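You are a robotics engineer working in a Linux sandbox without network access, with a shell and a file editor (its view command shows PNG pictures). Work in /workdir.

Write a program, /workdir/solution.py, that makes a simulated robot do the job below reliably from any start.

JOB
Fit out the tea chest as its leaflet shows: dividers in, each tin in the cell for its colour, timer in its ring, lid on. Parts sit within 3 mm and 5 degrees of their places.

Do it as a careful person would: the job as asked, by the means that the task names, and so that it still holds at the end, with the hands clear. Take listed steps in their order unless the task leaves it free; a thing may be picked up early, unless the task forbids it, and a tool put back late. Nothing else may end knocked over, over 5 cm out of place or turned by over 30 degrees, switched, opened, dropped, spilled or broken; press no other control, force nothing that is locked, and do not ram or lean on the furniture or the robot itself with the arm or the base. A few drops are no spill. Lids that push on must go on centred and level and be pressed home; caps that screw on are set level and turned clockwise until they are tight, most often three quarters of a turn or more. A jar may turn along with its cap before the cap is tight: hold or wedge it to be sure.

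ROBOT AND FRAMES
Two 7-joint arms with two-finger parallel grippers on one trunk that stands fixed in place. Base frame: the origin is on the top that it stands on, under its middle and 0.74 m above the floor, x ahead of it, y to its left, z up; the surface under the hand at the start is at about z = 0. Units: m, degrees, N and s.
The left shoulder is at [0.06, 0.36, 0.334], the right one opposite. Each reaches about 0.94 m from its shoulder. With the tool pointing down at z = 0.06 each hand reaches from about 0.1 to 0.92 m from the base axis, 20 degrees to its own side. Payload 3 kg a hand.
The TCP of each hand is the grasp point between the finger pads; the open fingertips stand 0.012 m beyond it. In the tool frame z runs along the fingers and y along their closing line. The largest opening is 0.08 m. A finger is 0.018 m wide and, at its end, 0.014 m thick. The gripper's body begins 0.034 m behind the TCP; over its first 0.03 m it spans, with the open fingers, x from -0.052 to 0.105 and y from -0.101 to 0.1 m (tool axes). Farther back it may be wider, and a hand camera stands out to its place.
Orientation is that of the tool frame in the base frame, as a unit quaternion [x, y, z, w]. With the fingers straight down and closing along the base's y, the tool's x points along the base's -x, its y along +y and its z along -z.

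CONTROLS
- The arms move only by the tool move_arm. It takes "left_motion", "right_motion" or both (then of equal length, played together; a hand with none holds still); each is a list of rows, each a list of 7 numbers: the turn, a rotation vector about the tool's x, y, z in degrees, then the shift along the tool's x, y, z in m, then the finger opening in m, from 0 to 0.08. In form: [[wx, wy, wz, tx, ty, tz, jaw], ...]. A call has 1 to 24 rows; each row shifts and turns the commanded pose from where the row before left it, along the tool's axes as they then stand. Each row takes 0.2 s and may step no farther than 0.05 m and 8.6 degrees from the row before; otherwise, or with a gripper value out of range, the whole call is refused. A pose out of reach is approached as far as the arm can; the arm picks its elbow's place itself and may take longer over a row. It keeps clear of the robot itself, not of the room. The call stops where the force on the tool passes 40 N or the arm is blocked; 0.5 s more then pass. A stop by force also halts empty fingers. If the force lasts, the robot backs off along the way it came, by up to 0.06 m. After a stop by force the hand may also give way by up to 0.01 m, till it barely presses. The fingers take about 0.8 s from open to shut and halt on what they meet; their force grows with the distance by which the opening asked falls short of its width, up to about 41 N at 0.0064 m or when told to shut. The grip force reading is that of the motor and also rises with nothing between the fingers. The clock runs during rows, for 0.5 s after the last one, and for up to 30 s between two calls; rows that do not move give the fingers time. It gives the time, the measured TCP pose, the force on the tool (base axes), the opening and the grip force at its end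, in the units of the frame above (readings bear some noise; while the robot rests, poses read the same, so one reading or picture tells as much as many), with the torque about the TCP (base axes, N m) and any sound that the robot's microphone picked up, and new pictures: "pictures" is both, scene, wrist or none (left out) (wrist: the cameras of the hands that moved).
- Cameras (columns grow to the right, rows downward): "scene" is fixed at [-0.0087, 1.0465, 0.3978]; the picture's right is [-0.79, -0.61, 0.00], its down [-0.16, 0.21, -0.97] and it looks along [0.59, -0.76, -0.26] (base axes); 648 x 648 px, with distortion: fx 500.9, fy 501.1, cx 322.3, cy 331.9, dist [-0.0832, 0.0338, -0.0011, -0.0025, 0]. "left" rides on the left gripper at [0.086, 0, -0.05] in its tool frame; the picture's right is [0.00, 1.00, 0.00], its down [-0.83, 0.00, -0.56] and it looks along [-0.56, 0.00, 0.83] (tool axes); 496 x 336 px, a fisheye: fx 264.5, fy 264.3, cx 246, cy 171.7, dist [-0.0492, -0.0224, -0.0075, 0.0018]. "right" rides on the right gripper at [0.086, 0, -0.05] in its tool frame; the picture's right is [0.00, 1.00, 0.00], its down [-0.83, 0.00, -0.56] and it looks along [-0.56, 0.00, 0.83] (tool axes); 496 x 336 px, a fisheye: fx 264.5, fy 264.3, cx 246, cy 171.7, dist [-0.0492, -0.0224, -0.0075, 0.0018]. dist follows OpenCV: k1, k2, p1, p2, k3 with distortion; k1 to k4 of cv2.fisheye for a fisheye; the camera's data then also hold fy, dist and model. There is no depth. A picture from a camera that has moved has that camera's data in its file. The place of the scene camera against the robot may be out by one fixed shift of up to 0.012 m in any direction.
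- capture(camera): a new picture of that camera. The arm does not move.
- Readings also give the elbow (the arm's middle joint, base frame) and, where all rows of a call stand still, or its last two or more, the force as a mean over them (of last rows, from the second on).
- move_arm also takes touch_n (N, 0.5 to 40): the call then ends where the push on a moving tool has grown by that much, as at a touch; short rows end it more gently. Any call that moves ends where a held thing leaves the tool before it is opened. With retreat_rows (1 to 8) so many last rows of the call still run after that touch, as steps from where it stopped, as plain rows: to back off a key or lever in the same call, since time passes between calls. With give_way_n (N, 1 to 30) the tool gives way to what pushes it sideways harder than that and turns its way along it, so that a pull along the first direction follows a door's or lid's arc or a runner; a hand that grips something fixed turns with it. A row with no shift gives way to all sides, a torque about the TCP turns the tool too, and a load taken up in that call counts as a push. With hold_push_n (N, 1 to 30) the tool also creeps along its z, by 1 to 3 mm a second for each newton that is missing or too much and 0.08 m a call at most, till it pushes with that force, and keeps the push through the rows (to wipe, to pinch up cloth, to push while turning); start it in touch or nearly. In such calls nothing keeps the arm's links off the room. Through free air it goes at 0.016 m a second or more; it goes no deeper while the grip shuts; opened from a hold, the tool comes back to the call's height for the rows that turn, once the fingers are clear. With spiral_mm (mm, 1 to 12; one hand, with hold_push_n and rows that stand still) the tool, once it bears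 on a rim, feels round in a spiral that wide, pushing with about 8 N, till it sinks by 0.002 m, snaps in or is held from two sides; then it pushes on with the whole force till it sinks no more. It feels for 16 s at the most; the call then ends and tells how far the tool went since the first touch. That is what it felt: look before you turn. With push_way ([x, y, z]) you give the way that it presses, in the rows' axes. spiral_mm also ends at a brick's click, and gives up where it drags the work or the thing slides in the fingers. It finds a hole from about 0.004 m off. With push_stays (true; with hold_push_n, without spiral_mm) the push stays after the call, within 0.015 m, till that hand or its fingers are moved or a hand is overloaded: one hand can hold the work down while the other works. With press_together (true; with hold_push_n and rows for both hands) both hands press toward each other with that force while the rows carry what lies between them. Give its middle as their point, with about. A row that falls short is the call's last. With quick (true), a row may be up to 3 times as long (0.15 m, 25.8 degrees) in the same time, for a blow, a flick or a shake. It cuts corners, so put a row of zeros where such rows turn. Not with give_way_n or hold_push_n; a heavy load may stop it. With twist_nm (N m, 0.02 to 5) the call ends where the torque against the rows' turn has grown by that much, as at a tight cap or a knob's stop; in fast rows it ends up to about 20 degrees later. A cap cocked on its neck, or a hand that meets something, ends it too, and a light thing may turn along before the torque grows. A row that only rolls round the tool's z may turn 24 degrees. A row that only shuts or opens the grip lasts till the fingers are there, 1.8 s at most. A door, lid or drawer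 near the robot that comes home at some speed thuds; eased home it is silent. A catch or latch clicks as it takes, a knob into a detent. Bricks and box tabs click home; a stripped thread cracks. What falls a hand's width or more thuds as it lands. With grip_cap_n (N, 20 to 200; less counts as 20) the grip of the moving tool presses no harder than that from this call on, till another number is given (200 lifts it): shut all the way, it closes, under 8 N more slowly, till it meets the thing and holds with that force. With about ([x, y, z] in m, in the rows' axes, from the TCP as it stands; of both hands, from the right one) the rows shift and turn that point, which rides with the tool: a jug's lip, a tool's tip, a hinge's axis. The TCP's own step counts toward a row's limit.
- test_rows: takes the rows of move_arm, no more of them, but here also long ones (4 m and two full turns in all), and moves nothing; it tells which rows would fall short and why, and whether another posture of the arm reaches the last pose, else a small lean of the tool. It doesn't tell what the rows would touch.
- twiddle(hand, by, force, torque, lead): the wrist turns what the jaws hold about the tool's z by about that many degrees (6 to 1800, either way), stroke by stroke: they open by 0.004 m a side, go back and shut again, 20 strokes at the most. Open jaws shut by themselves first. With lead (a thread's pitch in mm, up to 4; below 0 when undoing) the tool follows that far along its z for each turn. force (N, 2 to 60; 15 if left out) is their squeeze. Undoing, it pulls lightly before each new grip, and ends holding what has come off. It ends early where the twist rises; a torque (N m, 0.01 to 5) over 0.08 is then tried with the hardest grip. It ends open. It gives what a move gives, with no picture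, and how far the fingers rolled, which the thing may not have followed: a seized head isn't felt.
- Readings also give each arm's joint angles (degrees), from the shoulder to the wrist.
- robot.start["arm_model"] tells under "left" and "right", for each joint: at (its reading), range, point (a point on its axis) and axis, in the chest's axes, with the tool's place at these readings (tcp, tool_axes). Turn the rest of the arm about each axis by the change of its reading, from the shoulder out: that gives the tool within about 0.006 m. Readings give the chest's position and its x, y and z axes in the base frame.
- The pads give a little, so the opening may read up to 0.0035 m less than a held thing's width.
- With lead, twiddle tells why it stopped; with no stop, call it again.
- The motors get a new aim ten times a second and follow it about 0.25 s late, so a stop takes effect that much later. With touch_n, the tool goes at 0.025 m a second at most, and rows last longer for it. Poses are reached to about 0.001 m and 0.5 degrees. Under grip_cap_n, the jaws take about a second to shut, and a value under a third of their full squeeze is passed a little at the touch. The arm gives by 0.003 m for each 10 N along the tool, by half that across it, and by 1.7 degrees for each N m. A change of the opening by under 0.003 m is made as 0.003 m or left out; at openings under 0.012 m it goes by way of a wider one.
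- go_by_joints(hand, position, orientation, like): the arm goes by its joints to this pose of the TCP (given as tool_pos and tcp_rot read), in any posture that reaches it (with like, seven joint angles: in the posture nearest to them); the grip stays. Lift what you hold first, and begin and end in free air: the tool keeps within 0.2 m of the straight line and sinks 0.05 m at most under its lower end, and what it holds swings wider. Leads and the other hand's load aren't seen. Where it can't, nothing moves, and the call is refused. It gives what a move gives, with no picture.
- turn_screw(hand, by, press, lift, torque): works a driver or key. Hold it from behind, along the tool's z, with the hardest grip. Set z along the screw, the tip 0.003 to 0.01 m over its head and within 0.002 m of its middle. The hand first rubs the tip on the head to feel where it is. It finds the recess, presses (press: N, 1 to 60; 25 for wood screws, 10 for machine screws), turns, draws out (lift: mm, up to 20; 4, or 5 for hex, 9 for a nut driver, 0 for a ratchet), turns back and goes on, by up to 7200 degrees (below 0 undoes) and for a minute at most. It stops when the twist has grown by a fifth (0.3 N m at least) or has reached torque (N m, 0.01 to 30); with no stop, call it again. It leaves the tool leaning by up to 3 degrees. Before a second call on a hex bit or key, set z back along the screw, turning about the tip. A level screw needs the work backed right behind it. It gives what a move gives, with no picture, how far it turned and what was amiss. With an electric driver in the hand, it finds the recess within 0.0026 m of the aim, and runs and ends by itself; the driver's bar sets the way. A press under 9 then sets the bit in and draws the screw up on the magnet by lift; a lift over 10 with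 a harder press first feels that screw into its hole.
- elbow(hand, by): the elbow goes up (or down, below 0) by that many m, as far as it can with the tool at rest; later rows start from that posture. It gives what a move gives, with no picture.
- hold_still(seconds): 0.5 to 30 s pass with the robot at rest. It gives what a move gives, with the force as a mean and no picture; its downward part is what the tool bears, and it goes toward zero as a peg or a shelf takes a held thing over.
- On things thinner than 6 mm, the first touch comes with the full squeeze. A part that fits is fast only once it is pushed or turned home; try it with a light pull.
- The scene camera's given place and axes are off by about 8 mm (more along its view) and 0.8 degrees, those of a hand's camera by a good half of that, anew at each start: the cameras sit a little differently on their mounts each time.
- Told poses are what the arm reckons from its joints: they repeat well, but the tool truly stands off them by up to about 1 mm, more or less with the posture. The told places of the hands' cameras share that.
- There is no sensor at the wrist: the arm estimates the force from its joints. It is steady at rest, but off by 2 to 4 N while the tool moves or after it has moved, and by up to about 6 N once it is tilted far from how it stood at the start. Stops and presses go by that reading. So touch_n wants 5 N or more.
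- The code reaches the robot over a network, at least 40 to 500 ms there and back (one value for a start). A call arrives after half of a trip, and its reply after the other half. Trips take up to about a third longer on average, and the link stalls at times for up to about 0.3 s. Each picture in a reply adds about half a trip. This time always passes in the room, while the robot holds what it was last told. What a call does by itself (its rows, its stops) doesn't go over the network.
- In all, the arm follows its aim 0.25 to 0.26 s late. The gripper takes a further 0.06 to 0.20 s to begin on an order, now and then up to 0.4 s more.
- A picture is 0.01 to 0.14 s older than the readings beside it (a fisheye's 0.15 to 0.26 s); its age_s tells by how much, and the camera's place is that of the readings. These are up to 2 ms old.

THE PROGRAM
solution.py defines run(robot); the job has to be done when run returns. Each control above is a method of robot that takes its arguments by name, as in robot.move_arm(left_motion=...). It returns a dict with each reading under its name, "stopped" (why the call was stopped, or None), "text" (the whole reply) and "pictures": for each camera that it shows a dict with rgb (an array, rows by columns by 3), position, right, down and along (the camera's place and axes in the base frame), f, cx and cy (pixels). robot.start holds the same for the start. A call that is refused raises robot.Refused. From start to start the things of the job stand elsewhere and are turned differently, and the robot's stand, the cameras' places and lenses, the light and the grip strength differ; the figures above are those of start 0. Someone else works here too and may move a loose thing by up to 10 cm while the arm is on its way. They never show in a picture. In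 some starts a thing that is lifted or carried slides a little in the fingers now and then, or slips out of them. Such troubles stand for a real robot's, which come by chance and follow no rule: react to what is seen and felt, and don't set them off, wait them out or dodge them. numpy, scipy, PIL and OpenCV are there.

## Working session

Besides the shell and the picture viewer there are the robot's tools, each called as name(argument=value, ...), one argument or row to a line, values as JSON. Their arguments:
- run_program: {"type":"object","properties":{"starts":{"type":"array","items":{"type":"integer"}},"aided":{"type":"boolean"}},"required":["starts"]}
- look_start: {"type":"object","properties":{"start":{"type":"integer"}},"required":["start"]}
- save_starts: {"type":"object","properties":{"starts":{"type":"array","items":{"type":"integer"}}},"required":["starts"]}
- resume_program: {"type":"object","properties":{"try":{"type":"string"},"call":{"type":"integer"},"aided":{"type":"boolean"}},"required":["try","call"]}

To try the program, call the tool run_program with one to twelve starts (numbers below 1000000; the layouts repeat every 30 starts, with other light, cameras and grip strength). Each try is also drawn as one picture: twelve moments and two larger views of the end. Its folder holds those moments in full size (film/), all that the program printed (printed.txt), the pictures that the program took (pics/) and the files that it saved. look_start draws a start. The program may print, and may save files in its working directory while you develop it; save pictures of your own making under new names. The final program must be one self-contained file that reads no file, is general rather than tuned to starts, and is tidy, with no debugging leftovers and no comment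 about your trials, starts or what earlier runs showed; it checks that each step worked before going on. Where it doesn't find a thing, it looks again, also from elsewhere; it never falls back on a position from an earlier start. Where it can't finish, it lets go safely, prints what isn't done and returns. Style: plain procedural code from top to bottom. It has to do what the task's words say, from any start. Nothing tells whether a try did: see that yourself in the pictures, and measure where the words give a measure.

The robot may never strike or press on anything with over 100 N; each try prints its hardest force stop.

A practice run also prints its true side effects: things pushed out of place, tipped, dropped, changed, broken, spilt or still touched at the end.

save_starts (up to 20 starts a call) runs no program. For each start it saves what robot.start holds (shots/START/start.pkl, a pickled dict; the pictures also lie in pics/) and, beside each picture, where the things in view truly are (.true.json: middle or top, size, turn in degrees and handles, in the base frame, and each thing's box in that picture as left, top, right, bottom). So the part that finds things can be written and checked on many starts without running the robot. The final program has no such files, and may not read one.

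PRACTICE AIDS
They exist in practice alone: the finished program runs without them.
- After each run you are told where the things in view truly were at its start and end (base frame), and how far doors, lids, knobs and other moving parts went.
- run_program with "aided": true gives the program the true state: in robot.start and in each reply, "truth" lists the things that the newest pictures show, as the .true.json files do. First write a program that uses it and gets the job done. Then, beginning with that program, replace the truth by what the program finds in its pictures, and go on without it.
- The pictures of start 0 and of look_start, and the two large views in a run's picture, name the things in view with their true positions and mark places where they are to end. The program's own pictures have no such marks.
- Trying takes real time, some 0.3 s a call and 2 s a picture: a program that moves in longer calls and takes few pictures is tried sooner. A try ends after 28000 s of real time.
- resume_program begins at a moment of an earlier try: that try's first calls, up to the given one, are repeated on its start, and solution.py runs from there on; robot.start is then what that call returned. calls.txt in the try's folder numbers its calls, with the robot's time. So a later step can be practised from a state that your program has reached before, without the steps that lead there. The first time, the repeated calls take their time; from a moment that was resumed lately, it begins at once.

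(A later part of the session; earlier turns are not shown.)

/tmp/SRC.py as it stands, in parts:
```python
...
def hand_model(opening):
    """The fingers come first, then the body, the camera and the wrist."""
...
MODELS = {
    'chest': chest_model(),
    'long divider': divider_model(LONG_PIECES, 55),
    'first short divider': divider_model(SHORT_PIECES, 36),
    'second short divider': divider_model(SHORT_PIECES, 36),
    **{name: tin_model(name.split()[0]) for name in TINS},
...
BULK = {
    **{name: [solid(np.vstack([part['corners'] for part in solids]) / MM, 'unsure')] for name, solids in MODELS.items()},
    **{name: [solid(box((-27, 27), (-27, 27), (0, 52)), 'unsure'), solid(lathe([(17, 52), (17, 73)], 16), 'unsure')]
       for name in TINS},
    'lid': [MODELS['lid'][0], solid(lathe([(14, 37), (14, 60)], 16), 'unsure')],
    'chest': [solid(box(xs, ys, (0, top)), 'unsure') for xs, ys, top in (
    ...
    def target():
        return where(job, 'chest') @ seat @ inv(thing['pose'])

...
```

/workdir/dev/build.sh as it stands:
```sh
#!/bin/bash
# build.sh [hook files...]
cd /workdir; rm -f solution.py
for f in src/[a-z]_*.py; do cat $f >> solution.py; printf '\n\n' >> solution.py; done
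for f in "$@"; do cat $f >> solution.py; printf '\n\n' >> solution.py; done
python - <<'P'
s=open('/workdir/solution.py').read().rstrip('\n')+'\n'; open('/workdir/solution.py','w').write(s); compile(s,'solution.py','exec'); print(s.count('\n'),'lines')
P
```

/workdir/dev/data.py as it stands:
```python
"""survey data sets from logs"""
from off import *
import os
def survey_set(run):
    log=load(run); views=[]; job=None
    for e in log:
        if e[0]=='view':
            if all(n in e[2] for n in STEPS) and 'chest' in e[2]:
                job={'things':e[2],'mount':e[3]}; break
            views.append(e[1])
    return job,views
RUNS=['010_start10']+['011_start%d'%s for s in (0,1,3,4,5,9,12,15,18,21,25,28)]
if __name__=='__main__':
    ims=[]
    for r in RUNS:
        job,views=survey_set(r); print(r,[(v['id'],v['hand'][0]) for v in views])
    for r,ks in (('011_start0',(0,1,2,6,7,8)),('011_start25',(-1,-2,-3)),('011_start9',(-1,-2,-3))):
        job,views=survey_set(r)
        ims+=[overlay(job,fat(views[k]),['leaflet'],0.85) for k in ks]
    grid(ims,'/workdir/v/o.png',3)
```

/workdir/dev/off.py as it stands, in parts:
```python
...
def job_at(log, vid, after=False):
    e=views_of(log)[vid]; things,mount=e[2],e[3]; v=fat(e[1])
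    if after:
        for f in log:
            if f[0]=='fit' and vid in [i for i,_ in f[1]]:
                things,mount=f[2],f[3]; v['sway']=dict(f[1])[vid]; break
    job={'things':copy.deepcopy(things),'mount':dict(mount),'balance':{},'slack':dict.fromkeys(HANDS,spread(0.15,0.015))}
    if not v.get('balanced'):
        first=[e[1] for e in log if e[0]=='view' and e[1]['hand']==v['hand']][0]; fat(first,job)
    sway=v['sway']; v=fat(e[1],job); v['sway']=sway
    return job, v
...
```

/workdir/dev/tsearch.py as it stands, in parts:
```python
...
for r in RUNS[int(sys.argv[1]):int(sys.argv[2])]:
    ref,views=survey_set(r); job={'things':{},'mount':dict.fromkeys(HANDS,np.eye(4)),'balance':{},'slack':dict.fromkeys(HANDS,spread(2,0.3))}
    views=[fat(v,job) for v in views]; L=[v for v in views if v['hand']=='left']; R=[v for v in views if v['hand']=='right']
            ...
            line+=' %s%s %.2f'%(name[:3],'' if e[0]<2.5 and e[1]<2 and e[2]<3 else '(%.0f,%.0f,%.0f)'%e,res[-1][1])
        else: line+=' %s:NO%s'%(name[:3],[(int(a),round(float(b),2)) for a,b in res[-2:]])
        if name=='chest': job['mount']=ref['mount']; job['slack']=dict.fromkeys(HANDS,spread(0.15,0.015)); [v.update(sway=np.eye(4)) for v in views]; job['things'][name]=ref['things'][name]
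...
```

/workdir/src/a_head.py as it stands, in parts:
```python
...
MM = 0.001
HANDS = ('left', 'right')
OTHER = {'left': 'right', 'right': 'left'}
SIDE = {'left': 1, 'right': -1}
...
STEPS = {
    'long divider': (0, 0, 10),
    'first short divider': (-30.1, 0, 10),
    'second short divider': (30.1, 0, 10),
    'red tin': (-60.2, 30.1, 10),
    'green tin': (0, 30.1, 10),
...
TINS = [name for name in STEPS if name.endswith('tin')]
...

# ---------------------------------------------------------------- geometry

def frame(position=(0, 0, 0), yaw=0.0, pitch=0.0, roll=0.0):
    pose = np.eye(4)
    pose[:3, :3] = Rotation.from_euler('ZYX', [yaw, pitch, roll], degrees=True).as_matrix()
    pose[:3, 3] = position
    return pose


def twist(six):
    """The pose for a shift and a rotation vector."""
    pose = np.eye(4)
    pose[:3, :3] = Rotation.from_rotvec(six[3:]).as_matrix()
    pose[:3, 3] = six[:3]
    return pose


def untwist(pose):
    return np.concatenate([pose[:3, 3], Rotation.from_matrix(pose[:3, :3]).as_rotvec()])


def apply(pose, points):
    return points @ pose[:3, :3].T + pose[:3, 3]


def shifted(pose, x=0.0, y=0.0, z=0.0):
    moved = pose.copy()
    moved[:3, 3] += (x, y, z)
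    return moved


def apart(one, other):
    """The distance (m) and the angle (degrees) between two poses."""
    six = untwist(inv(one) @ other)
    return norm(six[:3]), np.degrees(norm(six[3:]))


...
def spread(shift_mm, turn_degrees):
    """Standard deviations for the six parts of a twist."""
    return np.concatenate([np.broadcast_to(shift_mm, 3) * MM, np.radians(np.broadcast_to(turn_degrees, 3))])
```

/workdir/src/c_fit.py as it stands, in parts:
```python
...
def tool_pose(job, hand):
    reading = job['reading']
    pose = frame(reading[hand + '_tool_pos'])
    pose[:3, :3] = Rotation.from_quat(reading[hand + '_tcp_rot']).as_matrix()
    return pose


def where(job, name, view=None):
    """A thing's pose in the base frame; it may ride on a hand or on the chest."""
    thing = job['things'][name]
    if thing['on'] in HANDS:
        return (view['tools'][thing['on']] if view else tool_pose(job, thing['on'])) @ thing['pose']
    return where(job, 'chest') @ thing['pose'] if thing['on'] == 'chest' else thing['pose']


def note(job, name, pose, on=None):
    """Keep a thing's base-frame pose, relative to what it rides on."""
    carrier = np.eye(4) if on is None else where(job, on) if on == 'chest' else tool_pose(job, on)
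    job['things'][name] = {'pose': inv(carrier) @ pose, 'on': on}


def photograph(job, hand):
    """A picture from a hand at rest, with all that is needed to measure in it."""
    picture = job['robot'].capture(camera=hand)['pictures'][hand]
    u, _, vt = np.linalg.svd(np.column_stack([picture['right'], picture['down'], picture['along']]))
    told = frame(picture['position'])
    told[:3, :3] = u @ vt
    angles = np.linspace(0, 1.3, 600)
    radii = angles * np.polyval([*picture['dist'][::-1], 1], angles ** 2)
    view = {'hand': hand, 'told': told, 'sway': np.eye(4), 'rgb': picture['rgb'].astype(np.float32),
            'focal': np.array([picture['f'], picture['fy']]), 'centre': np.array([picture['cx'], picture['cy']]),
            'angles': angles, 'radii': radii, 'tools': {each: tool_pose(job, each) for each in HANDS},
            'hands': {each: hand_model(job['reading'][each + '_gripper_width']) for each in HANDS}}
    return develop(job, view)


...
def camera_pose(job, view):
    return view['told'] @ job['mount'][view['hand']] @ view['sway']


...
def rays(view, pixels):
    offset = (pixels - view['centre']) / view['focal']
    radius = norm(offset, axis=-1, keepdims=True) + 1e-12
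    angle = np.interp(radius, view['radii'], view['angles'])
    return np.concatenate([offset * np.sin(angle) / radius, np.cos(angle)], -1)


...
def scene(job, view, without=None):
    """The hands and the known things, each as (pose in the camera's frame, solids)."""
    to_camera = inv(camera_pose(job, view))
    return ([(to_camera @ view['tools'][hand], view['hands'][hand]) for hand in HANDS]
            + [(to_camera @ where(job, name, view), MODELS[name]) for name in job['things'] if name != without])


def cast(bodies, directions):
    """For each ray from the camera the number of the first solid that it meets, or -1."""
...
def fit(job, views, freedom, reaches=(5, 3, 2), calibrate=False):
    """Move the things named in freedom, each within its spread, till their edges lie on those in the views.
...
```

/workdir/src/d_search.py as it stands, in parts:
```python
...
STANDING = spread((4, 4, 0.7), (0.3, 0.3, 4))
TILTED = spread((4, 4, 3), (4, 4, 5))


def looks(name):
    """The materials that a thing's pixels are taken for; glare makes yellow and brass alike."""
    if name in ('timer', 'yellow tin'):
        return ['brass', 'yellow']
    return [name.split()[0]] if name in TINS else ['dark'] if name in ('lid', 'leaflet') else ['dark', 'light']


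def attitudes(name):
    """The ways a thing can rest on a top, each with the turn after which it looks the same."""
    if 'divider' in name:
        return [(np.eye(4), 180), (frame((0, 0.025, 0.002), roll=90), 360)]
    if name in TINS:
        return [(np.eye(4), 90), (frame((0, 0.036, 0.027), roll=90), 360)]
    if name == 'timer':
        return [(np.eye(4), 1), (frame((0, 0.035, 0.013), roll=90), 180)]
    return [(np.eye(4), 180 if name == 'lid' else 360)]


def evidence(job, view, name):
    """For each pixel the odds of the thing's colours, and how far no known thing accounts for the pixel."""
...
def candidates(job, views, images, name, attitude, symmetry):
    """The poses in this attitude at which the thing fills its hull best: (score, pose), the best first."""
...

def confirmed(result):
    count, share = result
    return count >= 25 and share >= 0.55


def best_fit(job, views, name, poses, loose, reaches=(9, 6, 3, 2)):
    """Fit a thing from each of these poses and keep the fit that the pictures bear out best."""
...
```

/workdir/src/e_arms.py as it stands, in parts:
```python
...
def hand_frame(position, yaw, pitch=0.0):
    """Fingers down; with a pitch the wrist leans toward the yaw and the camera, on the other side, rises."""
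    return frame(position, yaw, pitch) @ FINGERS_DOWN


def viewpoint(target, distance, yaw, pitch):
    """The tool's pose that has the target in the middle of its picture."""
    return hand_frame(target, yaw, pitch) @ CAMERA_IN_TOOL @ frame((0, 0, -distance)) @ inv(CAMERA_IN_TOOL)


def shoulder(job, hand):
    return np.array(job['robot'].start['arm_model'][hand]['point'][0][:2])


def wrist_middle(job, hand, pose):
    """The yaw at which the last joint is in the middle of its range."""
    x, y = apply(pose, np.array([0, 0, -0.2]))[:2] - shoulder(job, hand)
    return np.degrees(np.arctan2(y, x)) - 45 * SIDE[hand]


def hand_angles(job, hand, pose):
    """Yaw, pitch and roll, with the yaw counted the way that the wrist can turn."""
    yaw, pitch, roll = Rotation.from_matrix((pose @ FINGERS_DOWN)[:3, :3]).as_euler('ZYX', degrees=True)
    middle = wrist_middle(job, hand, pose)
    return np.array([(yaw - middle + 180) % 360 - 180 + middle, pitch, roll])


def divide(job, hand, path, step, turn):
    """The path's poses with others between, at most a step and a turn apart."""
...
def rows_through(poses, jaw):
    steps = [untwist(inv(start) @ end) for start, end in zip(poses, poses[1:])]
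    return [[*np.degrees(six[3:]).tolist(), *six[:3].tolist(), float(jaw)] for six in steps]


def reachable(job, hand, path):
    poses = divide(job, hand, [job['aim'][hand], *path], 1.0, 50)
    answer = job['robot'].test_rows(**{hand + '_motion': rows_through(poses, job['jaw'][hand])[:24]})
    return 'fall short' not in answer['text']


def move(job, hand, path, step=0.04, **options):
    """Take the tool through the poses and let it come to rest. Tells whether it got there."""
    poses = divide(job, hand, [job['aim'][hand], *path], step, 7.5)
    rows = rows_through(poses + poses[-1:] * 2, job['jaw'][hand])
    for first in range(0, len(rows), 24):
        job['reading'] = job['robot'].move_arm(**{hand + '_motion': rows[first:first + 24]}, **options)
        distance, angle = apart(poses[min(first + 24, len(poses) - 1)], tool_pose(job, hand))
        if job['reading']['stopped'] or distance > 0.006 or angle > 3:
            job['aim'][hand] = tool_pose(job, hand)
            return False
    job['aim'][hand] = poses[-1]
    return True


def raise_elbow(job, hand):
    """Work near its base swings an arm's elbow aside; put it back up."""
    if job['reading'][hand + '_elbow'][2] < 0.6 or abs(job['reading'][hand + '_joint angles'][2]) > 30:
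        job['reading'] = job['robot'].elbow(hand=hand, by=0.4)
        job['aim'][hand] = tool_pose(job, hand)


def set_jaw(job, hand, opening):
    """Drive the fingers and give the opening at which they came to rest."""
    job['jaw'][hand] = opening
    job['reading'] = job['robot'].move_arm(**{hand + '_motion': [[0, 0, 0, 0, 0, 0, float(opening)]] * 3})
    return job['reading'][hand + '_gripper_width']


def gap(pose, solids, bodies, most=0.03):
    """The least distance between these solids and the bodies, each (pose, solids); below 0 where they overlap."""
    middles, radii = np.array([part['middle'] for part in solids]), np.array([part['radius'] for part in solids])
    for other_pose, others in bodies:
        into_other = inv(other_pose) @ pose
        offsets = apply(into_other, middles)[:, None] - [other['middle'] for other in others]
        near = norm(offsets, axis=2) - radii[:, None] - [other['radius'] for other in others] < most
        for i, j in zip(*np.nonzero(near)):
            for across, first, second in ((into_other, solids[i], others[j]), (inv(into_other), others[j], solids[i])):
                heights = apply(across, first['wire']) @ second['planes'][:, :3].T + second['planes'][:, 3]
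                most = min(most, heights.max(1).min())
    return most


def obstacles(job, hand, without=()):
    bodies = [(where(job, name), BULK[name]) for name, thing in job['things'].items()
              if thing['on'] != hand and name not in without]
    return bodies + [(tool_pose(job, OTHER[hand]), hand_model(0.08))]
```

View /workdir/runs/010_start10/film.png

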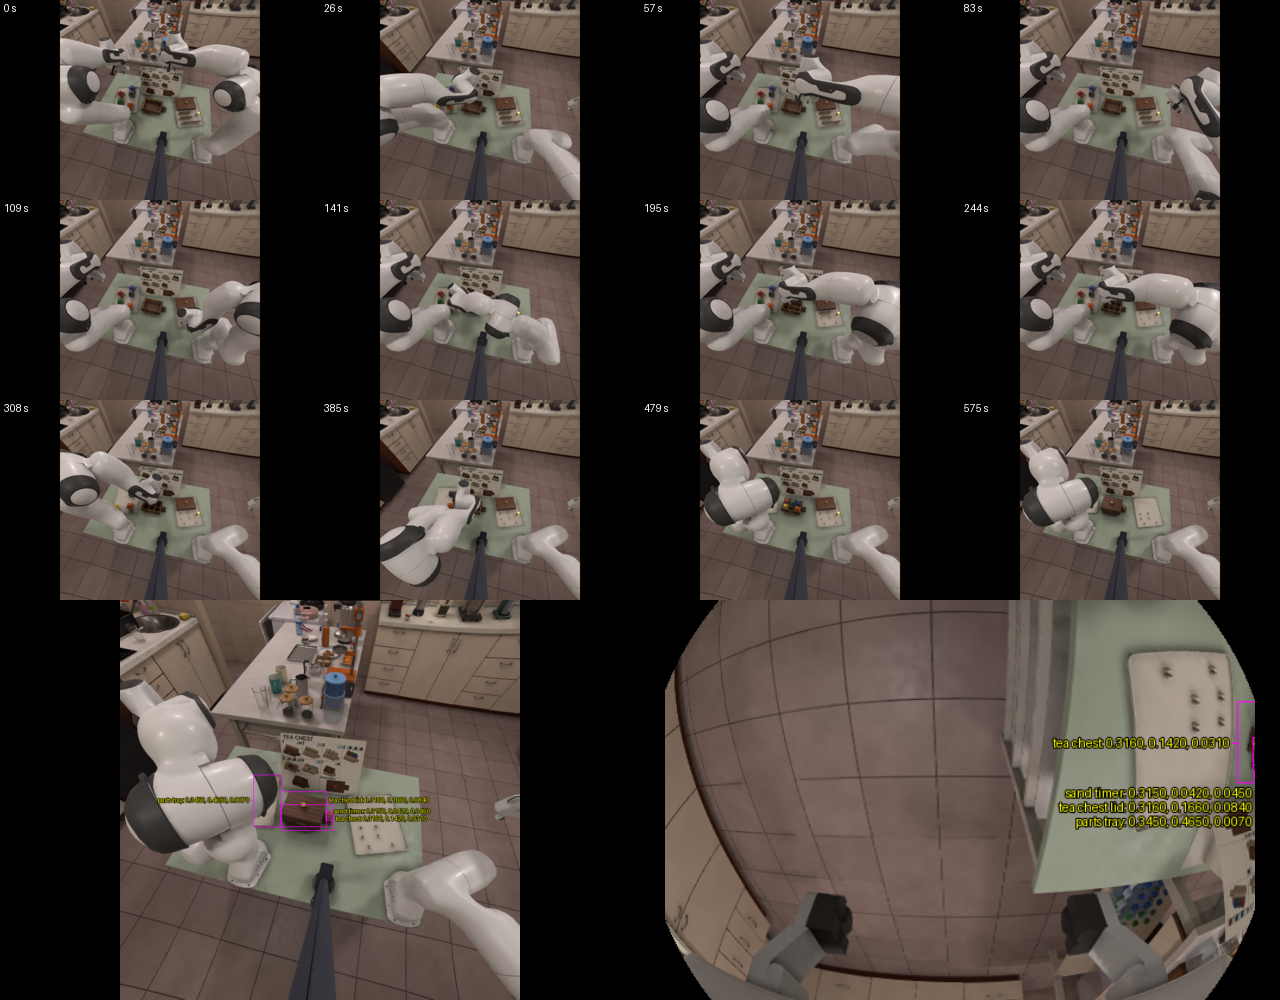

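```bash
cd /workdir && cp -r src /tmp/src_before_rewrite && python - <<'P'
import re
def sub(path, old, new):
    s=open(path).read(); assert s.count(old)==1,(path,old,s.count(old)); open(path,'w').write(s.replace(old,new))
sub('src/a_head.py', '''

# ---------------------------------------------------------------- geometry
''', '''

class Setback(Exception):
    """Something did not go as planned; the step is taken up again from how things then stand."""


# ---------------------------------------------------------------- geometry
''')
sub('src/c_fit.py', '''def photograph(job, hand):''', '''def lose(job, name):
    """Forget a thing's pose, but for the place where to begin looking for it."""
    job['leads'][name] = where(job, name)[:3, 3] * (1, 1, 0)
    del job['things'][name]


def known(job):
    return [name for name, thing in job['things'].items() if thing['on'] != 'chest' or 'chest' in job['things']]


def photograph(job, hand):''')
sub('src/c_fit.py', "for name in job['things'] if name != without])", "for name in known(job) if name != without])")
s=open('src/d_search.py').read()
s=s[:s.index('def confirmed(result):')]
s=s.replace('''    if name in ('timer', 'yellow tin'):
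        return ['brass', 'yellow']
''','''    if name in ('timer', 'yellow tin'):
        return ['brass', 'yellow'] + ['sand'] * (name == 'timer')
''').replace("(frame((0, 0.035, 0.013), roll=90), 180)]", "(frame((0, 0.035, 0.013), roll=90), 360)]")
s=s.replace('''TILTED = spread((4, 4, 3), (4, 4, 5))
''','''LOOSE = spread((4, 4, 3), (4, 4, 5))
SEATED = spread((0.7, 0.7, 0.5), 0.5)
NEAR, WIDE = (4, 3, 2), (9, 6, 3, 2)
''')
s+='''def best_fit(job, views, name, starts, freedom, enough=2.0):
    """Fit a thing from each start, a pose and the reaches to go by, and keep the fit that is borne out best.

    Gives the share of its edges that are, or 0 where too little of it is in view.
    """
    before = {each: job['things'][each]['pose'] for each in freedom}
    best = (-np.inf, 0.0, before)
    for pose, reaches in starts:
        for each in freedom:
            job['things'][each]['pose'] = pose if each == name else before[each]
        count, share = fit(job, views, freedom, reaches)[name]
        if count >= 25 and count * (share - 0.5) > best[0]:
            best = (count * (share - 0.5), share, {each: job['things'][each]['pose'] for each in freedom})
        if best[1] >= enough:
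            break
    for each, pose in best[2].items():
        job['things'][each]['pose'] = pose
    return best[1]


def follow(job, views, name, freedom):
    """Fit a thing anew around where it is thought to be. Tells whether it is there."""
    thing = job['things'][name]
    if thing['on'] in HANDS:
        others = [frame((0, 0, slide), pitch=swing) @ thing['pose'] for slide, swing in (
            (0.006, 0), (0, 7), (0, -7), (0.006, 7), (0.006, -7), (0, 15), (0, -15))]
    else:
        others = [shifted(thing['pose'], x, y) for x, y in ((0.007, 0), (-0.007, 0), (0, 0.007), (0, -0.007))]
    starts = [(thing['pose'], NEAR)] + [(pose, WIDE) for pose in [thing['pose'], *others]]
    return best_fit(job, views, name, starts, freedom, enough=0.8) >= 0.55


def search(job, views, name):
    """Find a thing anywhere on the table in these views. Tells whether it is there."""
    images = [evidence(job, view, name) for view in views]
    others = [(where(job, other), BULK[other]) for other in known(job)]
    freedom = {name: LOOSE if name in TINS else spread((8, 8, 2), (0.5, 0.5, 5))}
    starts = []
    for attitude, symmetry in attitudes(name):
        starts += [(pose, WIDE) for pose in candidates(job, views, images, name, attitude, symmetry)
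                   if gap(pose, BULK[name], others) > -0.012]
    note(job, name, np.eye(4))
    share = best_fit(job, views, name, starts, freedom)
    if share > 0.4:
        pose = where(job, name)
        share = best_fit(job, views, name, [(pose @ frame((x, 0, 0)), NEAR) for x in (0, -0.008, 0.008)], freedom)
    if share >= (0.72 if 'divider' in name else 0.58):
        return True
    if share > 0.4:
        lose(job, name)
    else:
        del job['things'][name]
    return False


def agreement(job, view, name):
    """How much of a thing's outline has its colours, and how much of them lies just outside it."""
    stray = evidence(job, view, name)[::2, ::2, 0]
    pixels = np.moveaxis(np.mgrid[0:stray.shape[0], 0:stray.shape[1]][::-1], 0, -1) * 2.0
    bodies = [(inv(camera_pose(job, view)) @ where(job, name, view), MODELS[name])] + scene(job, view, without=name)
    met = cast(bodies, rays(view, pixels).reshape(-1, 3)).reshape(stray.shape)
    own = np.isin(met, [k for k, part in enumerate(MODELS[name]) if part['material'] in looks(name)])
    around = (cv2.dilate(np.float32(own), np.ones((11, 11))) > 0) & ~np.isin(met, range(len(MODELS[name])))
    odds = sum(view['odds'][material] for material in looks(name))[::2, ::2]
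    return odds[own].sum() / max(own.sum(), 20), stray[around].sum() / max(own.sum(), 20)


def sits(job, views, name):
    """Whether the views show a part where the job's notes have it, in its seat."""
    if name in TINS or name == 'timer':
        fill, spill = np.mean([agreement(job, view, name) for view in views], 0)
        return fill >= 0.4 and spill <= 0.25
    seat = job['things'][name]['pose']
    share = best_fit(job, views, name, [(seat, NEAR)], {name: SEATED})
    off = norm(apply(job['things'][name]['pose'], BULK[name][0]['corners']) - apply(seat, BULK[name][0]['corners']), axis=1).max()
    job['things'][name]['pose'] = seat
    return share >= 0.5 and off < 0.0025
'''
open('src/d_search.py','w').write(s)

s=open('src/e_arms.py').read()
a=s.index('def reachable('); b=s.index('def gap(')
s=s[:a]+'''def reachable(job, hand, path):
    for coarseness in 1.25 ** np.arange(20):
        poses = divide(job, hand, [tool_pose(job, hand), *path], 0.04 * coarseness, min(50, 12 * coarseness))
        if len(poses) <= 25:
            answer = job['robot'].test_rows(**{hand + '_motion': rows_through(poses, job['jaw'][hand])})
            return 'fall short' not in answer['text']
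    return False


def order(job, control, **arguments):
    """Run one of the robot's controls and keep its readings; a part that has left the fingers is lost."""
    job['reading'] = control(**arguments)
    for name, thing in job['things'].items():
        if thing['on'] in HANDS and job['reading'][thing['on'] + '_gripper_width'] < 0.0015:
            lose(job, name)
            raise Setback(f'the {name} slipped out of the fingers')


def move(job, hand, path, step=0.04, **options):
    """Take the tool through the poses and let it come to rest. Tells whether it got there."""
    poses = divide(job, hand, [tool_pose(job, hand), *path, path[-1], path[-1]], step, 7.5)
    rows = rows_through(poses, job['jaw'][hand])
    for first in range(0, len(rows), 24):
        order(job, job['robot'].move_arm, **{hand + '_motion': rows[first:first + 24]}, **options)
        distance, angle = apart(poses[min(first + 24, len(rows))], tool_pose(job, hand))
        if job['reading']['stopped'] or distance > 0.008 or angle > 4:
            return False
    return True


def rise(job, hand, height):
    return move(job, hand, [shifted(tool_pose(job, hand), z=height)], 0.008)


def settle(job, hand, target, points):
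    """Bring the tool so near the target that these points, given in its frame, are hardly off sideways.

    The joints stick on small steps, so each correction is made on a short way up and down.
    """
    for _ in range(8):
        here = tool_pose(job, hand)
        if norm((apply(here, points) - apply(target, points))[:, :2], axis=1).max() < 0.0004:
            break
        aim = here @ twist(0.6 * untwist(inv(here) @ target))
        move(job, hand, [shifted(aim, z=0.003), aim], touch_n=8)


def set_jaw(job, hand, opening):
    """Drive the fingers and give the opening at which they came to rest."""
    job['jaw'][hand] = opening
    order(job, job['robot'].move_arm, **{hand + '_motion': [[0, 0, 0, 0, 0, 0, float(opening)]] * 3})
    return job['reading'][hand + '_gripper_width']


'''+s[b:]
s=s.replace('''    bodies = [(where(job, name), BULK[name]) for name, thing in job['things'].items()
              if thing['on'] != hand and name not in without]
''','''    bodies = [(where(job, name), BULK[name]) for name in known(job) if job['things'][name]['on'] != hand and name not in without]
''')
open('src/e_arms.py','w').write(s)
P
cat > src/f_plan.py <<'E'
# ---------------------------------------------------------------- planning

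EASY_POSTURE = [-45, -38, 0, 153, 0, 65, -45]


def load_of(job, hand):
    """What the hand holds, as a list of (pose in the tool's frame, solids)."""
    return [(thing['pose'], BULK[name]) for name, thing in job['things'].items() if thing['on'] == hand]


def room(job, hand, poses, moving, without=(), most=0.01):
    """The least gap that the moving bodies, given in the tool's frame, keep along the tool's poses."""
    bodies = obstacles(job, hand, without)
    for pose, (own, solids) in itertools.product(poses, moving):
        most = gap(pose @ own, solids, bodies, most)
    return most


def lowest(pose, moving):
    return min(apply(pose @ own, part['corners'])[:, 2].min() for own, solids in moving for part in solids)


def route(job, hand, start, end, load, extra=0.0):
    """Up over the things, out from the arm's own base, across, in again and down."""
    tops = [apply(where(job, name), part['corners'])[:, 2].max() for name in known(job)
            if job['things'][name]['on'] not in HANDS and name != 'leaflet' for part in BULK[name]]
    level = max([0.083] + tops) + 0.017 + extra
    raised, drawn_out = [], []
    for pose in (start, end):
        raised.append(shifted(pose, z=max(0, level - lowest(pose, [(np.eye(4), hand_model(0.0))] + load))))
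        radial = pose[:2, 3] - shoulder(job, hand)
        drawn_out.append(shifted(raised[-1], *radial * max(0, 0.3 / norm(radial) - 1)))
    if apart(start, end)[0] < 0.12 and apart(start, end)[1] < 20:
        return [*raised, end]
    return [raised[0], *drawn_out, raised[1], end]


def clear_route(job, hand, start, end, load, without=()):
    """A route whose crossing part touches nothing, or None."""
    moving = [(np.eye(4), hand_model(0.08))] + load
    for extra in (0.0, 0.06, 0.16):
        path = route(job, hand, start, end, load, extra)
        if room(job, hand, divide(job, hand, path[:-1], 0.03, 15), moving, without) > 0.008:
            return path
    return None


def within_wrist(job, hand, pose):
    return abs(hand_angles(job, hand, pose)[0] - wrist_middle(job, hand, pose)) < 150


def travel(job, hand, end, step=0.04):
    """Go to a pose in free air by a route that is clear and within reach. Tells whether it got there."""
    path = within_wrist(job, hand, end) and clear_route(job, hand, tool_pose(job, hand), end, load_of(job, hand))
    if not path or not reachable(job, hand, path):
        return False
    return move(job, hand, [path[0], *path[:-1], path[-2], end], step)


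def park(job, hand):
    """Take a hand to its own side, and the arm back to a posture from which it reaches well."""
    pose = hand_frame((0.30, 0.60 * SIDE[hand], 0.34), 0)
    if not load_of(job, hand):
        job['jaw'][hand] = 0.08
    if apart(tool_pose(job, hand), pose)[0] > 0.02 and not travel(job, hand, pose):
        rise(job, hand, max(0.0, 0.34 - tool_pose(job, hand)[2, 3]))
        move(job, hand, [shifted(tool_pose(job, hand), *(pose - tool_pose(job, hand))[:3, 3])])
    if np.abs(np.subtract(job['reading'][hand + '_joint angles'], EASY_POSTURE)).max() > 20:
        order(job, job['robot'].go_by_joints, hand=hand, position=pose[:3, 3].tolist(), like=EASY_POSTURE,
              orientation=Rotation.from_matrix(pose[:3, :3]).as_quat().tolist())


def grips(name):
    """Ways to hold a part, each (cost, tool's pose in the part's frame), and its width between the fingers."""
    if 'divider' in name:
        places = (40, 50, 60, 70, 78, 86) if 'long' in name else (27, 36, 45, 54)
        return [((along - places[0]) / 20 + abs(pitch - 25) / 10, frame(yaw=yaw) @ hand_frame((along * MM, 0, 0.048), 0, pitch))
                for along in places for pitch in (5, 15, 25, 32, 39, 46, 54, 62) for yaw in (0, 180)], 0.004
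    if name == 'lid':
        return [(abs(abs(yaw) - 90) / 30 + rank, hand_frame((0, 0, 0.056), yaw, pitch))
                for rank, pitch in enumerate((10, 0, 25)) for yaw in range(-180, 180, 30)], 0.028
    height, width = (0.072, 0.034) if name in TINS else (0.067, 0.026)
    return [(rank + abs(yaw % 90 - 45) / -90, hand_frame((0, 0, height), yaw, pitch))
            for rank, pitch in enumerate((10, 0, 25, 35, 45)) for yaw in range(-180, 180, 15)], width


def seats(name):
    """The poses in the chest's frame in which a part sits right."""
    yaws = (range(0, 360, 15) if name == 'timer' else (0, 90, 180, 270) if name in TINS
            else (90, 270) if 'short' in name else (0, 180))
    return [frame(np.array(STEPS[name]) * MM, yaw) for yaw in yaws]


def plan_setting(job, hand, name, grip, start, way_there=()):
    """The handiest seat for a part that is held by this grip and carried from the start, or None."""
    def awkwardness(end):
        yaw = hand_angles(job, hand, end)[0]
        return abs(yaw - wrist_middle(job, hand, end)) + 0.5 * abs(yaw - hand_angles(job, hand, start)[0])

    hand_shape, load = [(np.eye(4), hand_model(grips(name)[1] + 0.008))], [(inv(grip), BULK[name])]
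    ends = sorted(((seat, where(job, 'chest') @ seat @ grip) for seat in seats(name)), key=lambda each: awkwardness(each[1]))
    ends = ((seat, end) for seat, end in ends if within_wrist(job, hand, end)
            and room(job, hand, [shifted(end, z=up) for up in (0, 0.015, 0.03)], hand_shape, [name]) > 0.0015)
    for seat, end in itertools.islice(ends, 3):
        path = clear_route(job, hand, start, end, load, [name])
        if path and reachable(job, hand, [*way_there, *path]):
            return seat
    return None


def plan_grasp(job, name):
    """The handiest grasp from which the part can also be carried and set in: hand, grip and opening."""
    pose, (ways, width) = where(job, name), grips(name)
    options = []
    for hand, (number, (cost, grip)) in itertools.product(HANDS, enumerate(ways)):
        if within_wrist(job, hand, pose @ grip):
            cost += abs(hand_angles(job, hand, pose @ grip)[0] - wrist_middle(job, hand, pose @ grip) - 45 * SIDE[hand]) / 120
            cost += 3 * (SIDE[hand] * pose[1, 3] < 0) + 1.5 * job['tried'].count((name, hand, number))
            options += [(cost, hand, number, width + 0.018), (cost + 2, hand, number, width + 0.009)]
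    for _, hand, number, opening in sorted(options):
        grip = ways[number][1]
        grasp = pose @ grip
        if room(job, hand, [shifted(grasp, z=up) for up in (0, 0.015, 0.03)], [(np.eye(4), hand_model(opening))]) < 0.003:
            continue
        way_there = clear_route(job, hand, tool_pose(job, hand), grasp, [])
        if way_there and reachable(job, hand, way_there) and plan_setting(job, hand, name, grip, grasp, way_there) is not None:
            job['tried'].append((name, hand, number))
            return hand, grip, opening
    raise Setback(f'there is no way to take hold of the {name}')
E
cat > src/g_look.py <<'E'
# ----------------------------------------------------------------- looking

# Larger things come first, so that they account for their pixels before the smaller ones are sought.
SEARCH_ORDER = ['chest', 'leaflet', *TINS, 'lid', 'long divider', 'first short divider', 'second short divider', 'timer']


def look_over(job, hand, target, distance, swing=50):
    """Pictures of a place from three sides."""
    park(job, OTHER[hand])
    x, y = target[:2] - shoulder(job, hand)
    facing, views = np.clip(np.degrees(np.arctan2(y, x)), -30, 30), []
    for yaw, pitches in ((facing - swing, (10, 22)), (facing, (56, 44)), (facing + swing, (10, 22))):
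        if any(travel(job, hand, viewpoint(target, distance + back, yaw, pitch)) for back in (0.0, 0.06) for pitch in pitches):
            views.append(photograph(job, hand))
    return views


def look_for(job, name):
    """Seek a thing where it was last seen, then all over the table; a doubtful sighting gets a closer look."""
    places = [np.array([x, y, 0]) for x in (0.33, 0.52, 0.2) for y in (0.0, 0.35, -0.35)]
    lead = job['leads'].get(name)
    if lead is not None:
        places = [lead] + sorted(places, key=lambda place: norm(place - lead))
    for place in places:
        for distance in (0.32, 0.22):
            job['leads'].pop(name, None)
            hand = min(HANDS, key=lambda each: (bool(load_of(job, each)), norm(place[:2] - shoulder(job, each))))
            views = look_over(job, hand, place, distance)
            if views and search(job, views, name):
                return
            if name not in job['leads']:
                break
            place = job['leads'][name]
    raise Setback(f'the {name} is not to be found')


def calibrate(job, hand):
    """Learn from the chest how a hand's camera sits on its mount."""
    views = look_over(job, hand, np.array([0.33, 0.04, 0]), 0.36)
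    for name in ('chest', 'leaflet'):
        if name not in job['things'] and not search(job, views, name):
            look_for(job, name)
    views += look_over(job, hand, apply(where(job, 'chest'), np.array([0.02, 0, 0.03])), 0.22, 60)
    for view in views:
        view['sway'] = np.eye(4)
    job['slack'][hand] = spread(0.15, 0.015)
    _, share = fit(job, views, {'chest': spread((10, 10, 0.3), (0.05, 0.05, 5))}, (12, 8, 5, 3, 2), calibrate=True)['chest']
    if share < 0.68:
        job['mount'][hand], job['slack'][hand] = np.eye(4), spread(2, 0.3)
        lose(job, 'chest')
        raise Setback('the pictures of the chest do not agree')


def take_stock(job):
    """Set up each camera with a look at its own side, if that is still to do, and find whatever is missing."""
    for hand in HANDS:
        if hand not in job['ready']:
            calibrate(job, hand)
            job['ready'].append(hand)
            views = look_over(job, hand, np.array([0.33, 0.36 * SIDE[hand], 0]), 0.36)
            for name in SEARCH_ORDER:
                if name not in job['things'] and (name in TINS) == (hand == 'left') and not search(job, views, name):
                    break
    for name in SEARCH_ORDER:
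        if name not in job['things']:
            look_for(job, name)


def watch(job, hand, target):
    """A picture of the target from the other hand, which then withdraws."""
    watcher = OTHER[hand]
    for distance, yaw in itertools.product((0.26, 0.29, 0.33), (100, 115, 85)):
        pose = viewpoint(target, distance, yaw * SIDE[hand], -34)
        if room(job, watcher, [pose], [(np.eye(4), hand_model(0.08))], most=0.03) >= 0.025 and travel(job, watcher, pose):
            view = photograph(job, watcher)
            park(job, watcher)
            return [view]
    park(job, watcher)
    return []


def track_chest(job, views):
    if not follow(job, views, 'chest', {'chest': STANDING}):
        lose(job, 'chest')
        raise Setback('the chest is not where it was')
E
cat > src/h_work.py <<'E'
# ----------------------------------------------------------------- working

def pick_up(job, name):
    for hand in HANDS:
        park(job, hand)
    hand, grip, job['jaw'][hand] = plan_grasp(job, name)
    planned = where(job, name)
    if not travel(job, hand, shifted(planned @ grip, z=0.06)):
        raise Setback(f'the hand did not get to the {name}')
    for height in (0.025, 0.0):
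        there = follow(job, [photograph(job, hand)], name, {name: STANDING})
        if not there or apart(planned, where(job, name))[0] > 0.008:
            lose(job, name)
            raise Setback(f'the {name} is not where it was')
        if not move(job, hand, [shifted(where(job, name) @ grip, z=height)], 0.005, touch_n=9):
            rise(job, hand, 0.03)
            lose(job, name)
            raise Setback(f'the hand did not get down to the {name}')
    opening = job['jaw'][hand]
    if abs(set_jaw(job, hand, 0.0) - grips(name)[1]) > 0.003:
        set_jaw(job, hand, opening)
        rise(job, hand, 0.03)
        lose(job, name)
        raise Setback(f'the fingers missed the {name}')
    note(job, name, where(job, name), hand)
    rise(job, hand, 0.025)


def rims(name):
    """The heights over its seat at which a part passes a rim, each with the part's axes along which it fits closely there."""
    if 'divider' in name:
        return [(0.0513, (1,)), (0.044, (0,))] + [(0.025, (0, 1))] * ('short' in name)
    return [(0.0073, (0, 1))] if name == 'lid' else [(0.013 if name == 'timer' else 0.0513, ())]


def line_up(job, hand, name):
    """Carry a part over its seat, see how it sits in the fingers and where the chest stands, and line it up. Gives the seat."""
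    thing = job['things'][name]
    seat = plan_setting(job, hand, name, inv(thing['pose']), tool_pose(job, hand))
    if seat is None:
        park(job, hand)
        raise Setback(f'there is no way to the seat of the {name}')

    def over_seat(height, turn=0):
        return shifted(where(job, 'chest') @ seat @ frame(yaw=turn), z=height) @ inv(thing['pose'])

    # A hand's own camera sees a divider edge on and the lid from above, so the other hand looks as well.
    watched, entry = 'divider' in name or name == 'lid', rims(name)[0][0]
    if not any(travel(job, hand, over_seat(0.1 - seat[2, 3], turn), 0.03) for turn in ((-80, 80, -50, 50) if 'long' in name else (0,))):
        raise Setback(f'the {name} did not get over its seat')
    views = [photograph(job, hand)] + (watch(job, hand, where(job, name)[:3, 3]) if watched else [])
    track_chest(job, views)
    if not follow(job, views, name, {name: LOOSE, 'chest': STANDING}):
        raise Setback(f'the {name} is not seen well in the fingers')
    if not (move(job, hand, [over_seat(0.1 - seat[2, 3])], 0.02) and move(job, hand, [over_seat(entry + 0.012)], 0.005, touch_n=9)):
        raise Setback(f'the {name} did not get down to the chest')
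    if name != 'lid':
        views = [photograph(job, hand)]
        track_chest(job, views)
        if not watched and not follow(job, views, name, {name: LOOSE}):
            raise Setback(f'the {name} is not seen well in the fingers')
    move(job, hand, [over_seat(entry + 0.004)], 0.003, touch_n=9)
    settle(job, hand, over_seat(entry + 0.004), apply(thing['pose'], BULK[name][0]['corners']))
    return seat


def height_over(job, name, seat):
    return (where(job, name) - where(job, 'chest') @ seat)[2, 3]


def lower(job, hand, name, seat, stroke):
    """Let a part down into its seat, rocking it to and fro at each close rim so that it finds the gap."""
    start, axes, height = tool_pose(job, hand), where(job, name)[:3, :3], height_over(job, name, seat)
    path = []
    for rim, ways in rims(name):
        for beat in range(33 if ways else 0):
            aside = stroke * np.sin(beat * np.pi / 4) * axes[:, ways[beat // 8 % len(ways)]]
            path.append(shifted(start, *aside[:2], rim + 0.001 - beat / 8 * MM - height))
    move(job, hand, path + [shifted(start, z=-height)], 0.003, touch_n=9)
    if name == 'lid':
        move(job, hand, [shifted(tool_pose(job, hand), z=-0.012)], 0.002, touch_n=25)
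    if height_over(job, name, seat) > (0.002 if name == 'lid' else 0.005):
        move(job, hand, [shifted(start, z=0.01)], 0.005)
        raise Setback(f'the {name} did not go down')


def check(job, hand, name):
    """Look at the chest from one side, or from more if in doubt, and see that the part sits in its seat."""
    views = []
    middle = apply(where(job, 'chest'), np.array([0.03, 0, 0.05]))
    for yaw, pitch in ((-40, 18), (40, 10), (-80, 10), (0, 0), (0, 30)):
        if travel(job, hand, viewpoint(middle, 0.22, yaw * SIDE[hand], pitch)):
            views.append(photograph(job, hand))
            track_chest(job, views[-1:])
            if sits(job, views, name):
                return
    lose(job, name)
    raise Setback(f'the {name} does not sit in its seat')


def fit_in(job, name, attempt):
    """Take a step up from how things stand, and see it through."""
    take_stock(job)
    if job['things'][name]['on'] is None:
        pick_up(job, name)
    hand = job['things'][name]['on']
    if hand in HANDS:
        park(job, OTHER[hand])
        seat = line_up(job, hand, name)
        lower(job, hand, name, seat, min(0.0015 + 0.0005 * attempt, 0.003))
        note(job, name, where(job, 'chest') @ seat, 'chest')
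        set_jaw(job, hand, grips(name)[1] + 0.008)
        rise(job, hand, 0.03)
    else:
        hand = 'left' if name in TINS else 'right'
        park(job, OTHER[hand])
    job['jaw'][hand] = 0.08
    check(job, hand, name)


def work(job):
    while job['to do']:
        for attempt in range(8):
            try:
                fit_in(job, job['to do'][0], attempt)
                break
            except (Setback, job['robot'].Refused) as setback:
                print(f"{job['to do'][0]}: {setback}")
        else:
            return
        job['to do'].pop(0)


def run(robot):
    job = {'robot': robot, 'reading': robot.start, 'to do': list(STEPS), 'things': {}, 'leads': {}, 'tried': [], 'ready': [],
           'jaw': dict.fromkeys(HANDS, 0.08), 'mount': dict.fromkeys(HANDS, np.eye(4)),
           'slack': dict.fromkeys(HANDS, spread(2, 0.3)), 'balance': {}}
    for hand in HANDS:
        raised = shifted(tool_pose(job, hand), z=max(0, 0.35 - tool_pose(job, hand)[2, 3]))
        move(job, hand, [raised, hand_frame((0.38, raised[1, 3], 0.35), 0)])
        park(job, hand)
    work(job)
    for hand in HANDS:
        park(job, hand)
    print('Not done: ' + ', '.join(job['to do']) if job['to do'] else 'The chest is fitted out.')
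E
sed -i "s/    hand, grip, job\['jaw'\]\[hand\] = plan_grasp(job, name)/    hand, grip, opening = plan_grasp(job, name)\n    job['jaw'][hand] = opening/; /^    opening = job\['jaw'\]\[hand\]$/d" src/h_work.py
head -12 runs/010_start10/calls.txt; sed -n 60,66p runs/010_start10/calls.txt | cut -c1-150; python -c "
import pickle
l=pickle.load(open('runs/010_start10/log.pkl','rb')); v=[e for e in l if e[0]=='view'][20][1]; print(v['truth'][:3])"; du -sh runs; df -h /workdir | tail -1
```

```text
1 2.8 s move_arm
2 8.3 s move_arm
3 9.1 s move_arm
4 9.3 s test_rows
5 13.5 s move_arm
6 13.6 s capture
7 13.8 s test_rows
8 17.1 s move_arm
9 17.2 s capture
10 17.4 s test_rows
11 20.6 s move_arm
12 20.8 s capture
60 92.2 s capture
61 92.6 s test_rows
62 96.0 s move_arm
63 96.2 s test_rows
64 96.4 s test_rows
65 96.5 s test_rows
66 102.2 s move_arm
[{'name': 'tea chest', 'centre': [0.316, 0.142, 0.031], 'size': [0.242, 0.135, 0.062], 'yaw': -91.0, 'tilt': 0, 'foot_top_z': [0.0, 0.062]}, {'name': 'long divider', 'centre': [0.317, 0.168, 0.1], 'size': [0.182, 0.004, 0.05], 'yaw': -171.0, 'tilt': 0, 'foot_top_z': [0.075, 0.125]}, {'name': 'short divider', 'centre': [0.265, -0.185, 0.029], 'size': [0.004, 0.122, 0.05], 'yaw': 17.0, 'tilt': 0, 'foot_top_z': [0.004, 0.054]}]
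629M	runs
/dev/vda        252G  2.3G   79G   3% /
```

```bash
cd /workdir && cat > dev/hook_log.py <<'E'
import pickle, time, copy, sys, builtins, traceback
DEV = {'truth': {}, 'log': [], 't0': time.time(), 'calls': 0, 'depth': 0, 'checks': {}, 'quiet': 0, 'notes': [], 'now': 0}
def fmt(T):
    e = Rotation.from_matrix(T[:3,:3]).as_euler('ZYX', degrees=True)
    return '(%.1f %.1f %.1f | %.1f %.1f %.1f)' % (*(T[:3,3]*1000), *e)
def say(*a):
    with open('trace.txt', 'a') as f: f.write('%3d %s' % (DEV['calls'], ' '*DEV['depth']) + ' '.join(str(x) for x in a) + '\n')
def print(*a):
    say('PRINT', *a); DEV['notes'].append(' '.join(a))
class Proxy:
    def __init__(s, r): s.r = r; s.start = r.start; s.Refused = r.Refused
    def __getattr__(s, k):
        f = getattr(s.r, k)
        def g(**kw):
            try: r = f(**kw)
            finally: DEV['calls'] += 1
            if r.get('truth'): DEV['truth'] = r['truth']
            if k not in ('test_rows', 'capture'):
                extra = {q: r[q] for q in r if not any(w in q for w in ('tool_pos','tcp_rot','force','torque','gripper_','joint','elbow','chest ','time','text','pictures','truth','stopped','taken','head'))}
                h = kw.get('hand') or ('left' if 'left_motion' in kw else 'right')
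                if r.get('stopped') or extra:
                    say('!!', k, h, str(r.get('stopped'))[:50], extra or '', r.get(h+'_contact_force'), r.get(h+'_tool_pos'), r.get(h+'_gripper_width'))
                if k == 'go_by_joints': say('joints', h, 'took %.1f s' % (r['time'] - DEV['now']), r[h+'_joint angles'])
                DEV['now'] = r['time']
                DEV['log'].append(('call', DEV['calls'], h, r['time'], r[h+'_tool_pos'], r[h+'_tcp_rot'], r[h+'_contact_force'], r[h+'_torque'], r[h+'_gripper_width'], r[h+'_joint angles']))
            return r
        return g
def slim(v):
    return {**{k: (np.clip(x + 0.5, 0, 255).astype(np.uint8) if k == 'rgb' else x) for k, x in v.items() if k not in ('hands', 'angles', 'odds')}, 'balanced': True}
_photograph = photograph
def photograph(job, hand):
    v = _photograph(job, hand); v['id'] = DEV['calls']; v['truth'] = DEV['truth']
    v['widths'] = {h: job['reading'][h+'_gripper_width'] for h in HANDS}
    DEV['log'].append(('view', slim(v), copy.deepcopy(job['things']), dict(job['mount'])))
    return v
def record(job, views, names):
    DEV['log'].append(('fit', [(v['id'], v['sway']) for v in views], copy.deepcopy(job['things']), dict(job['mount']), list(names)))
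_fit = fit
def fit(job, views, freedom, reaches=(5,3,2), calibrate=False):
    out = _fit(job, views, freedom, reaches, calibrate); DEV['fits'] = DEV.get('fits', 0) + 1
    if calibrate: record(job, views, freedom); say('calibrate', [v['id'] for v in views], '%d %.2f' % out['chest'], 'mount' + fmt(job['mount'][views[0]['hand']]))
    return out
_best_fit = best_fit
def best_fit(job, views, name, starts, freedom, *a, **k):
    before = job['things'][name]['pose']; DEV['fits'] = 0
    out = _best_fit(job, views, name, starts, freedom, *a, **k); T = job['things'][name]
    if not DEV['quiet']:
        record(job, views, freedom); say('fit', [v['id'] for v in views], name, '%.2f x%d' % (out, DEV['fits']), 'd' + fmt(inv(before) @ T['pose']))
    DEV['share'] = out
    return out
def wrap(name, show=lambda *a: '', quiet=0):
    f = globals()[name]
    def g(job, *a, **k):
        DEV['quiet'] += quiet
        try: out = f(job, *a, **k)
        finally: DEV['quiet'] -= quiet
        t = show(job, out, *a)
        if t: say(name, t)
        return out
    globals()[name] = g
def held(job, hand):
    n = [n for n, t in job['things'].items() if t['on'] == hand]
    return fmt(inv(where(job, 'chest')) @ where(job, n[0])) if n and 'chest' in job['things'] else ''
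def show_search(job, out, views, name):
    record(job, views, [name])
    return '%s %s %.2f %s' % ([v['id'] for v in views], name, DEV['share'], fmt(where(job, name)) if out else 'NO')
wrap('search', show_search, 1)
wrap('plan_grasp', lambda job, out, name: '%s s%.0f %s open %.3f' % (out[0], abs(out[1][0,3])*1000, hand_angles(job, out[0], where(job, name) @ out[1]).round(0), out[2]))
wrap('travel', lambda job, out, hand, end, *a: '' if out else 'FAILED %s %s' % (hand, fmt(end)))
wrap('move', lambda job, out, hand, path, *a: '' if out else 'short %s by %s %s' % (hand, fmt(inv(path[-1]) @ tool_pose(job, hand)), held(job, hand)))
wrap('settle', lambda job, out, hand, *a: held(job, hand))
wrap('lower', lambda job, out, hand, *a: '%s F %s' % (held(job, hand), job['reading'][hand+'_contact_force']))
wrap('agreement', lambda job, out, view, name: '[%d] %s fill %.2f spill %.2f' % (view['id'], name, *out))
wrap('set_jaw', lambda job, out, hand, o: '' if o else '%.4f' % out)
def checkpoint(job):
    DEV['checks'][DEV['calls']] = copy.deepcopy({**{k: v for k, v in job.items() if k not in ('robot', 'reading')}, 'start': {'arm_model': job['robot'].start['arm_model']}})
_fit_in = fit_in
def fit_in(job, name, attempt):
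    DEV['depth'] = 0; checkpoint(job); say('>', name, attempt, 't=%.0f real %.0f' % (job['reading']['time'], time.time()-DEV['t0'])); DEV['depth'] = 1
    return _fit_in(job, name, attempt)
for _n in ('pick_up', 'line_up', 'lower', 'check'):
    def _g(job, *a, _f=globals()[_n], _n=_n):
        checkpoint(job); say('-', _n); return _f(job, *a)
    globals()[_n] = _g
def resumed(robot, folder, call):
    job = pickle.load(open('/workdir/runs/%s/checks.pkl' % folder, 'rb'))[call]
    DEV['calls'] = call; robot.start = {**robot.start, **job.pop('start')}
    return {**job, 'robot': robot, 'reading': robot.start}
_run = run
def run(robot):
    try: globals().get('dev_run', _run)(Proxy(robot))
    except Exception: say(traceback.format_exc()); DEV['notes'].append('CRASH')
    say('end t=%.0f real %.0f' % (DEV['now'], time.time()-DEV['t0'])); pickle.dump(DEV['log'], open('log.pkl', 'wb')); pickle.dump(DEV['checks'], open('checks.pkl', 'wb'))
    builtins.print(len(DEV['notes']) - 1, 'setbacks;', DEV['notes'][-1:])
E
cat > dev/tr.sh <<'E'
#!/bin/bash
# tr.sh run_dir from_pattern to_pattern
sed -n "/${2:-.}/,/${3:-^zzz}/p" /workdir/runs/$1/trace.txt | sed 's/the force on the tool changed by as much as was ask[a-z]*/TOUCH/; s/-0\.0 /0 /g; s/ 0\.0 / 0 /g' | cut -c1-${W:-150}
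E
dev/build.sh dev/hook_log.py && python -m pyflakes solution.py 2>/dev/null | head; python dev/tsearch.py 0 1 2>&1 | tail -5
```

```text
1205 lines
Traceback (most recent call last):
  File "/workdir/dev/tsearch.py", line 20, in <module>
    line+=' %s%s %.2f'%(name[:3],'' if e[0]<2.5 and e[1]<2 and e[2]<3 else '(%.0f,%.0f,%.0f)'%e,res[-1][1])
                                                                                                ~~~~~~~^^^
IndexError: invalid index to scalar variable.
```

```bash
cd /workdir && sed -i "s/res\[-1\]\[1\])/res[-1])/; s/\[(int(a),round(float(b),2)) for a,b in res\[-2:\]\]/np.round(res[-2:],2)/; s/job={'things':{},/job={'leads':{},'things':{},/" dev/tsearch.py && sed -i "s/job={'things':copy/job={'leads':{},'things':copy/" dev/off.py && python dev/tsearch.py 0 2 2>&1 | tail -5
```

```text
start10 che(7,0,0) 0.91 lea(6,0,0) 0.70 red 0.98 gre 0.96 blu(2,0,3) 0.73 yel 0.92 bla 0.84 ora 0.74 lid 0.83 lon 0.89 fir 0.90 sec 0.93 tim 0.84 47s
start0 che(3,1,0) 0.86 lea(6,0,0) 0.75 red 0.92 gre 0.90 blu 0.91 yel(3,1,4) 0.68 bla 0.93 ora 0.92 lid 0.78 lon 0.86 fir 0.94 sec 0.87 tim 0.59 45s
```

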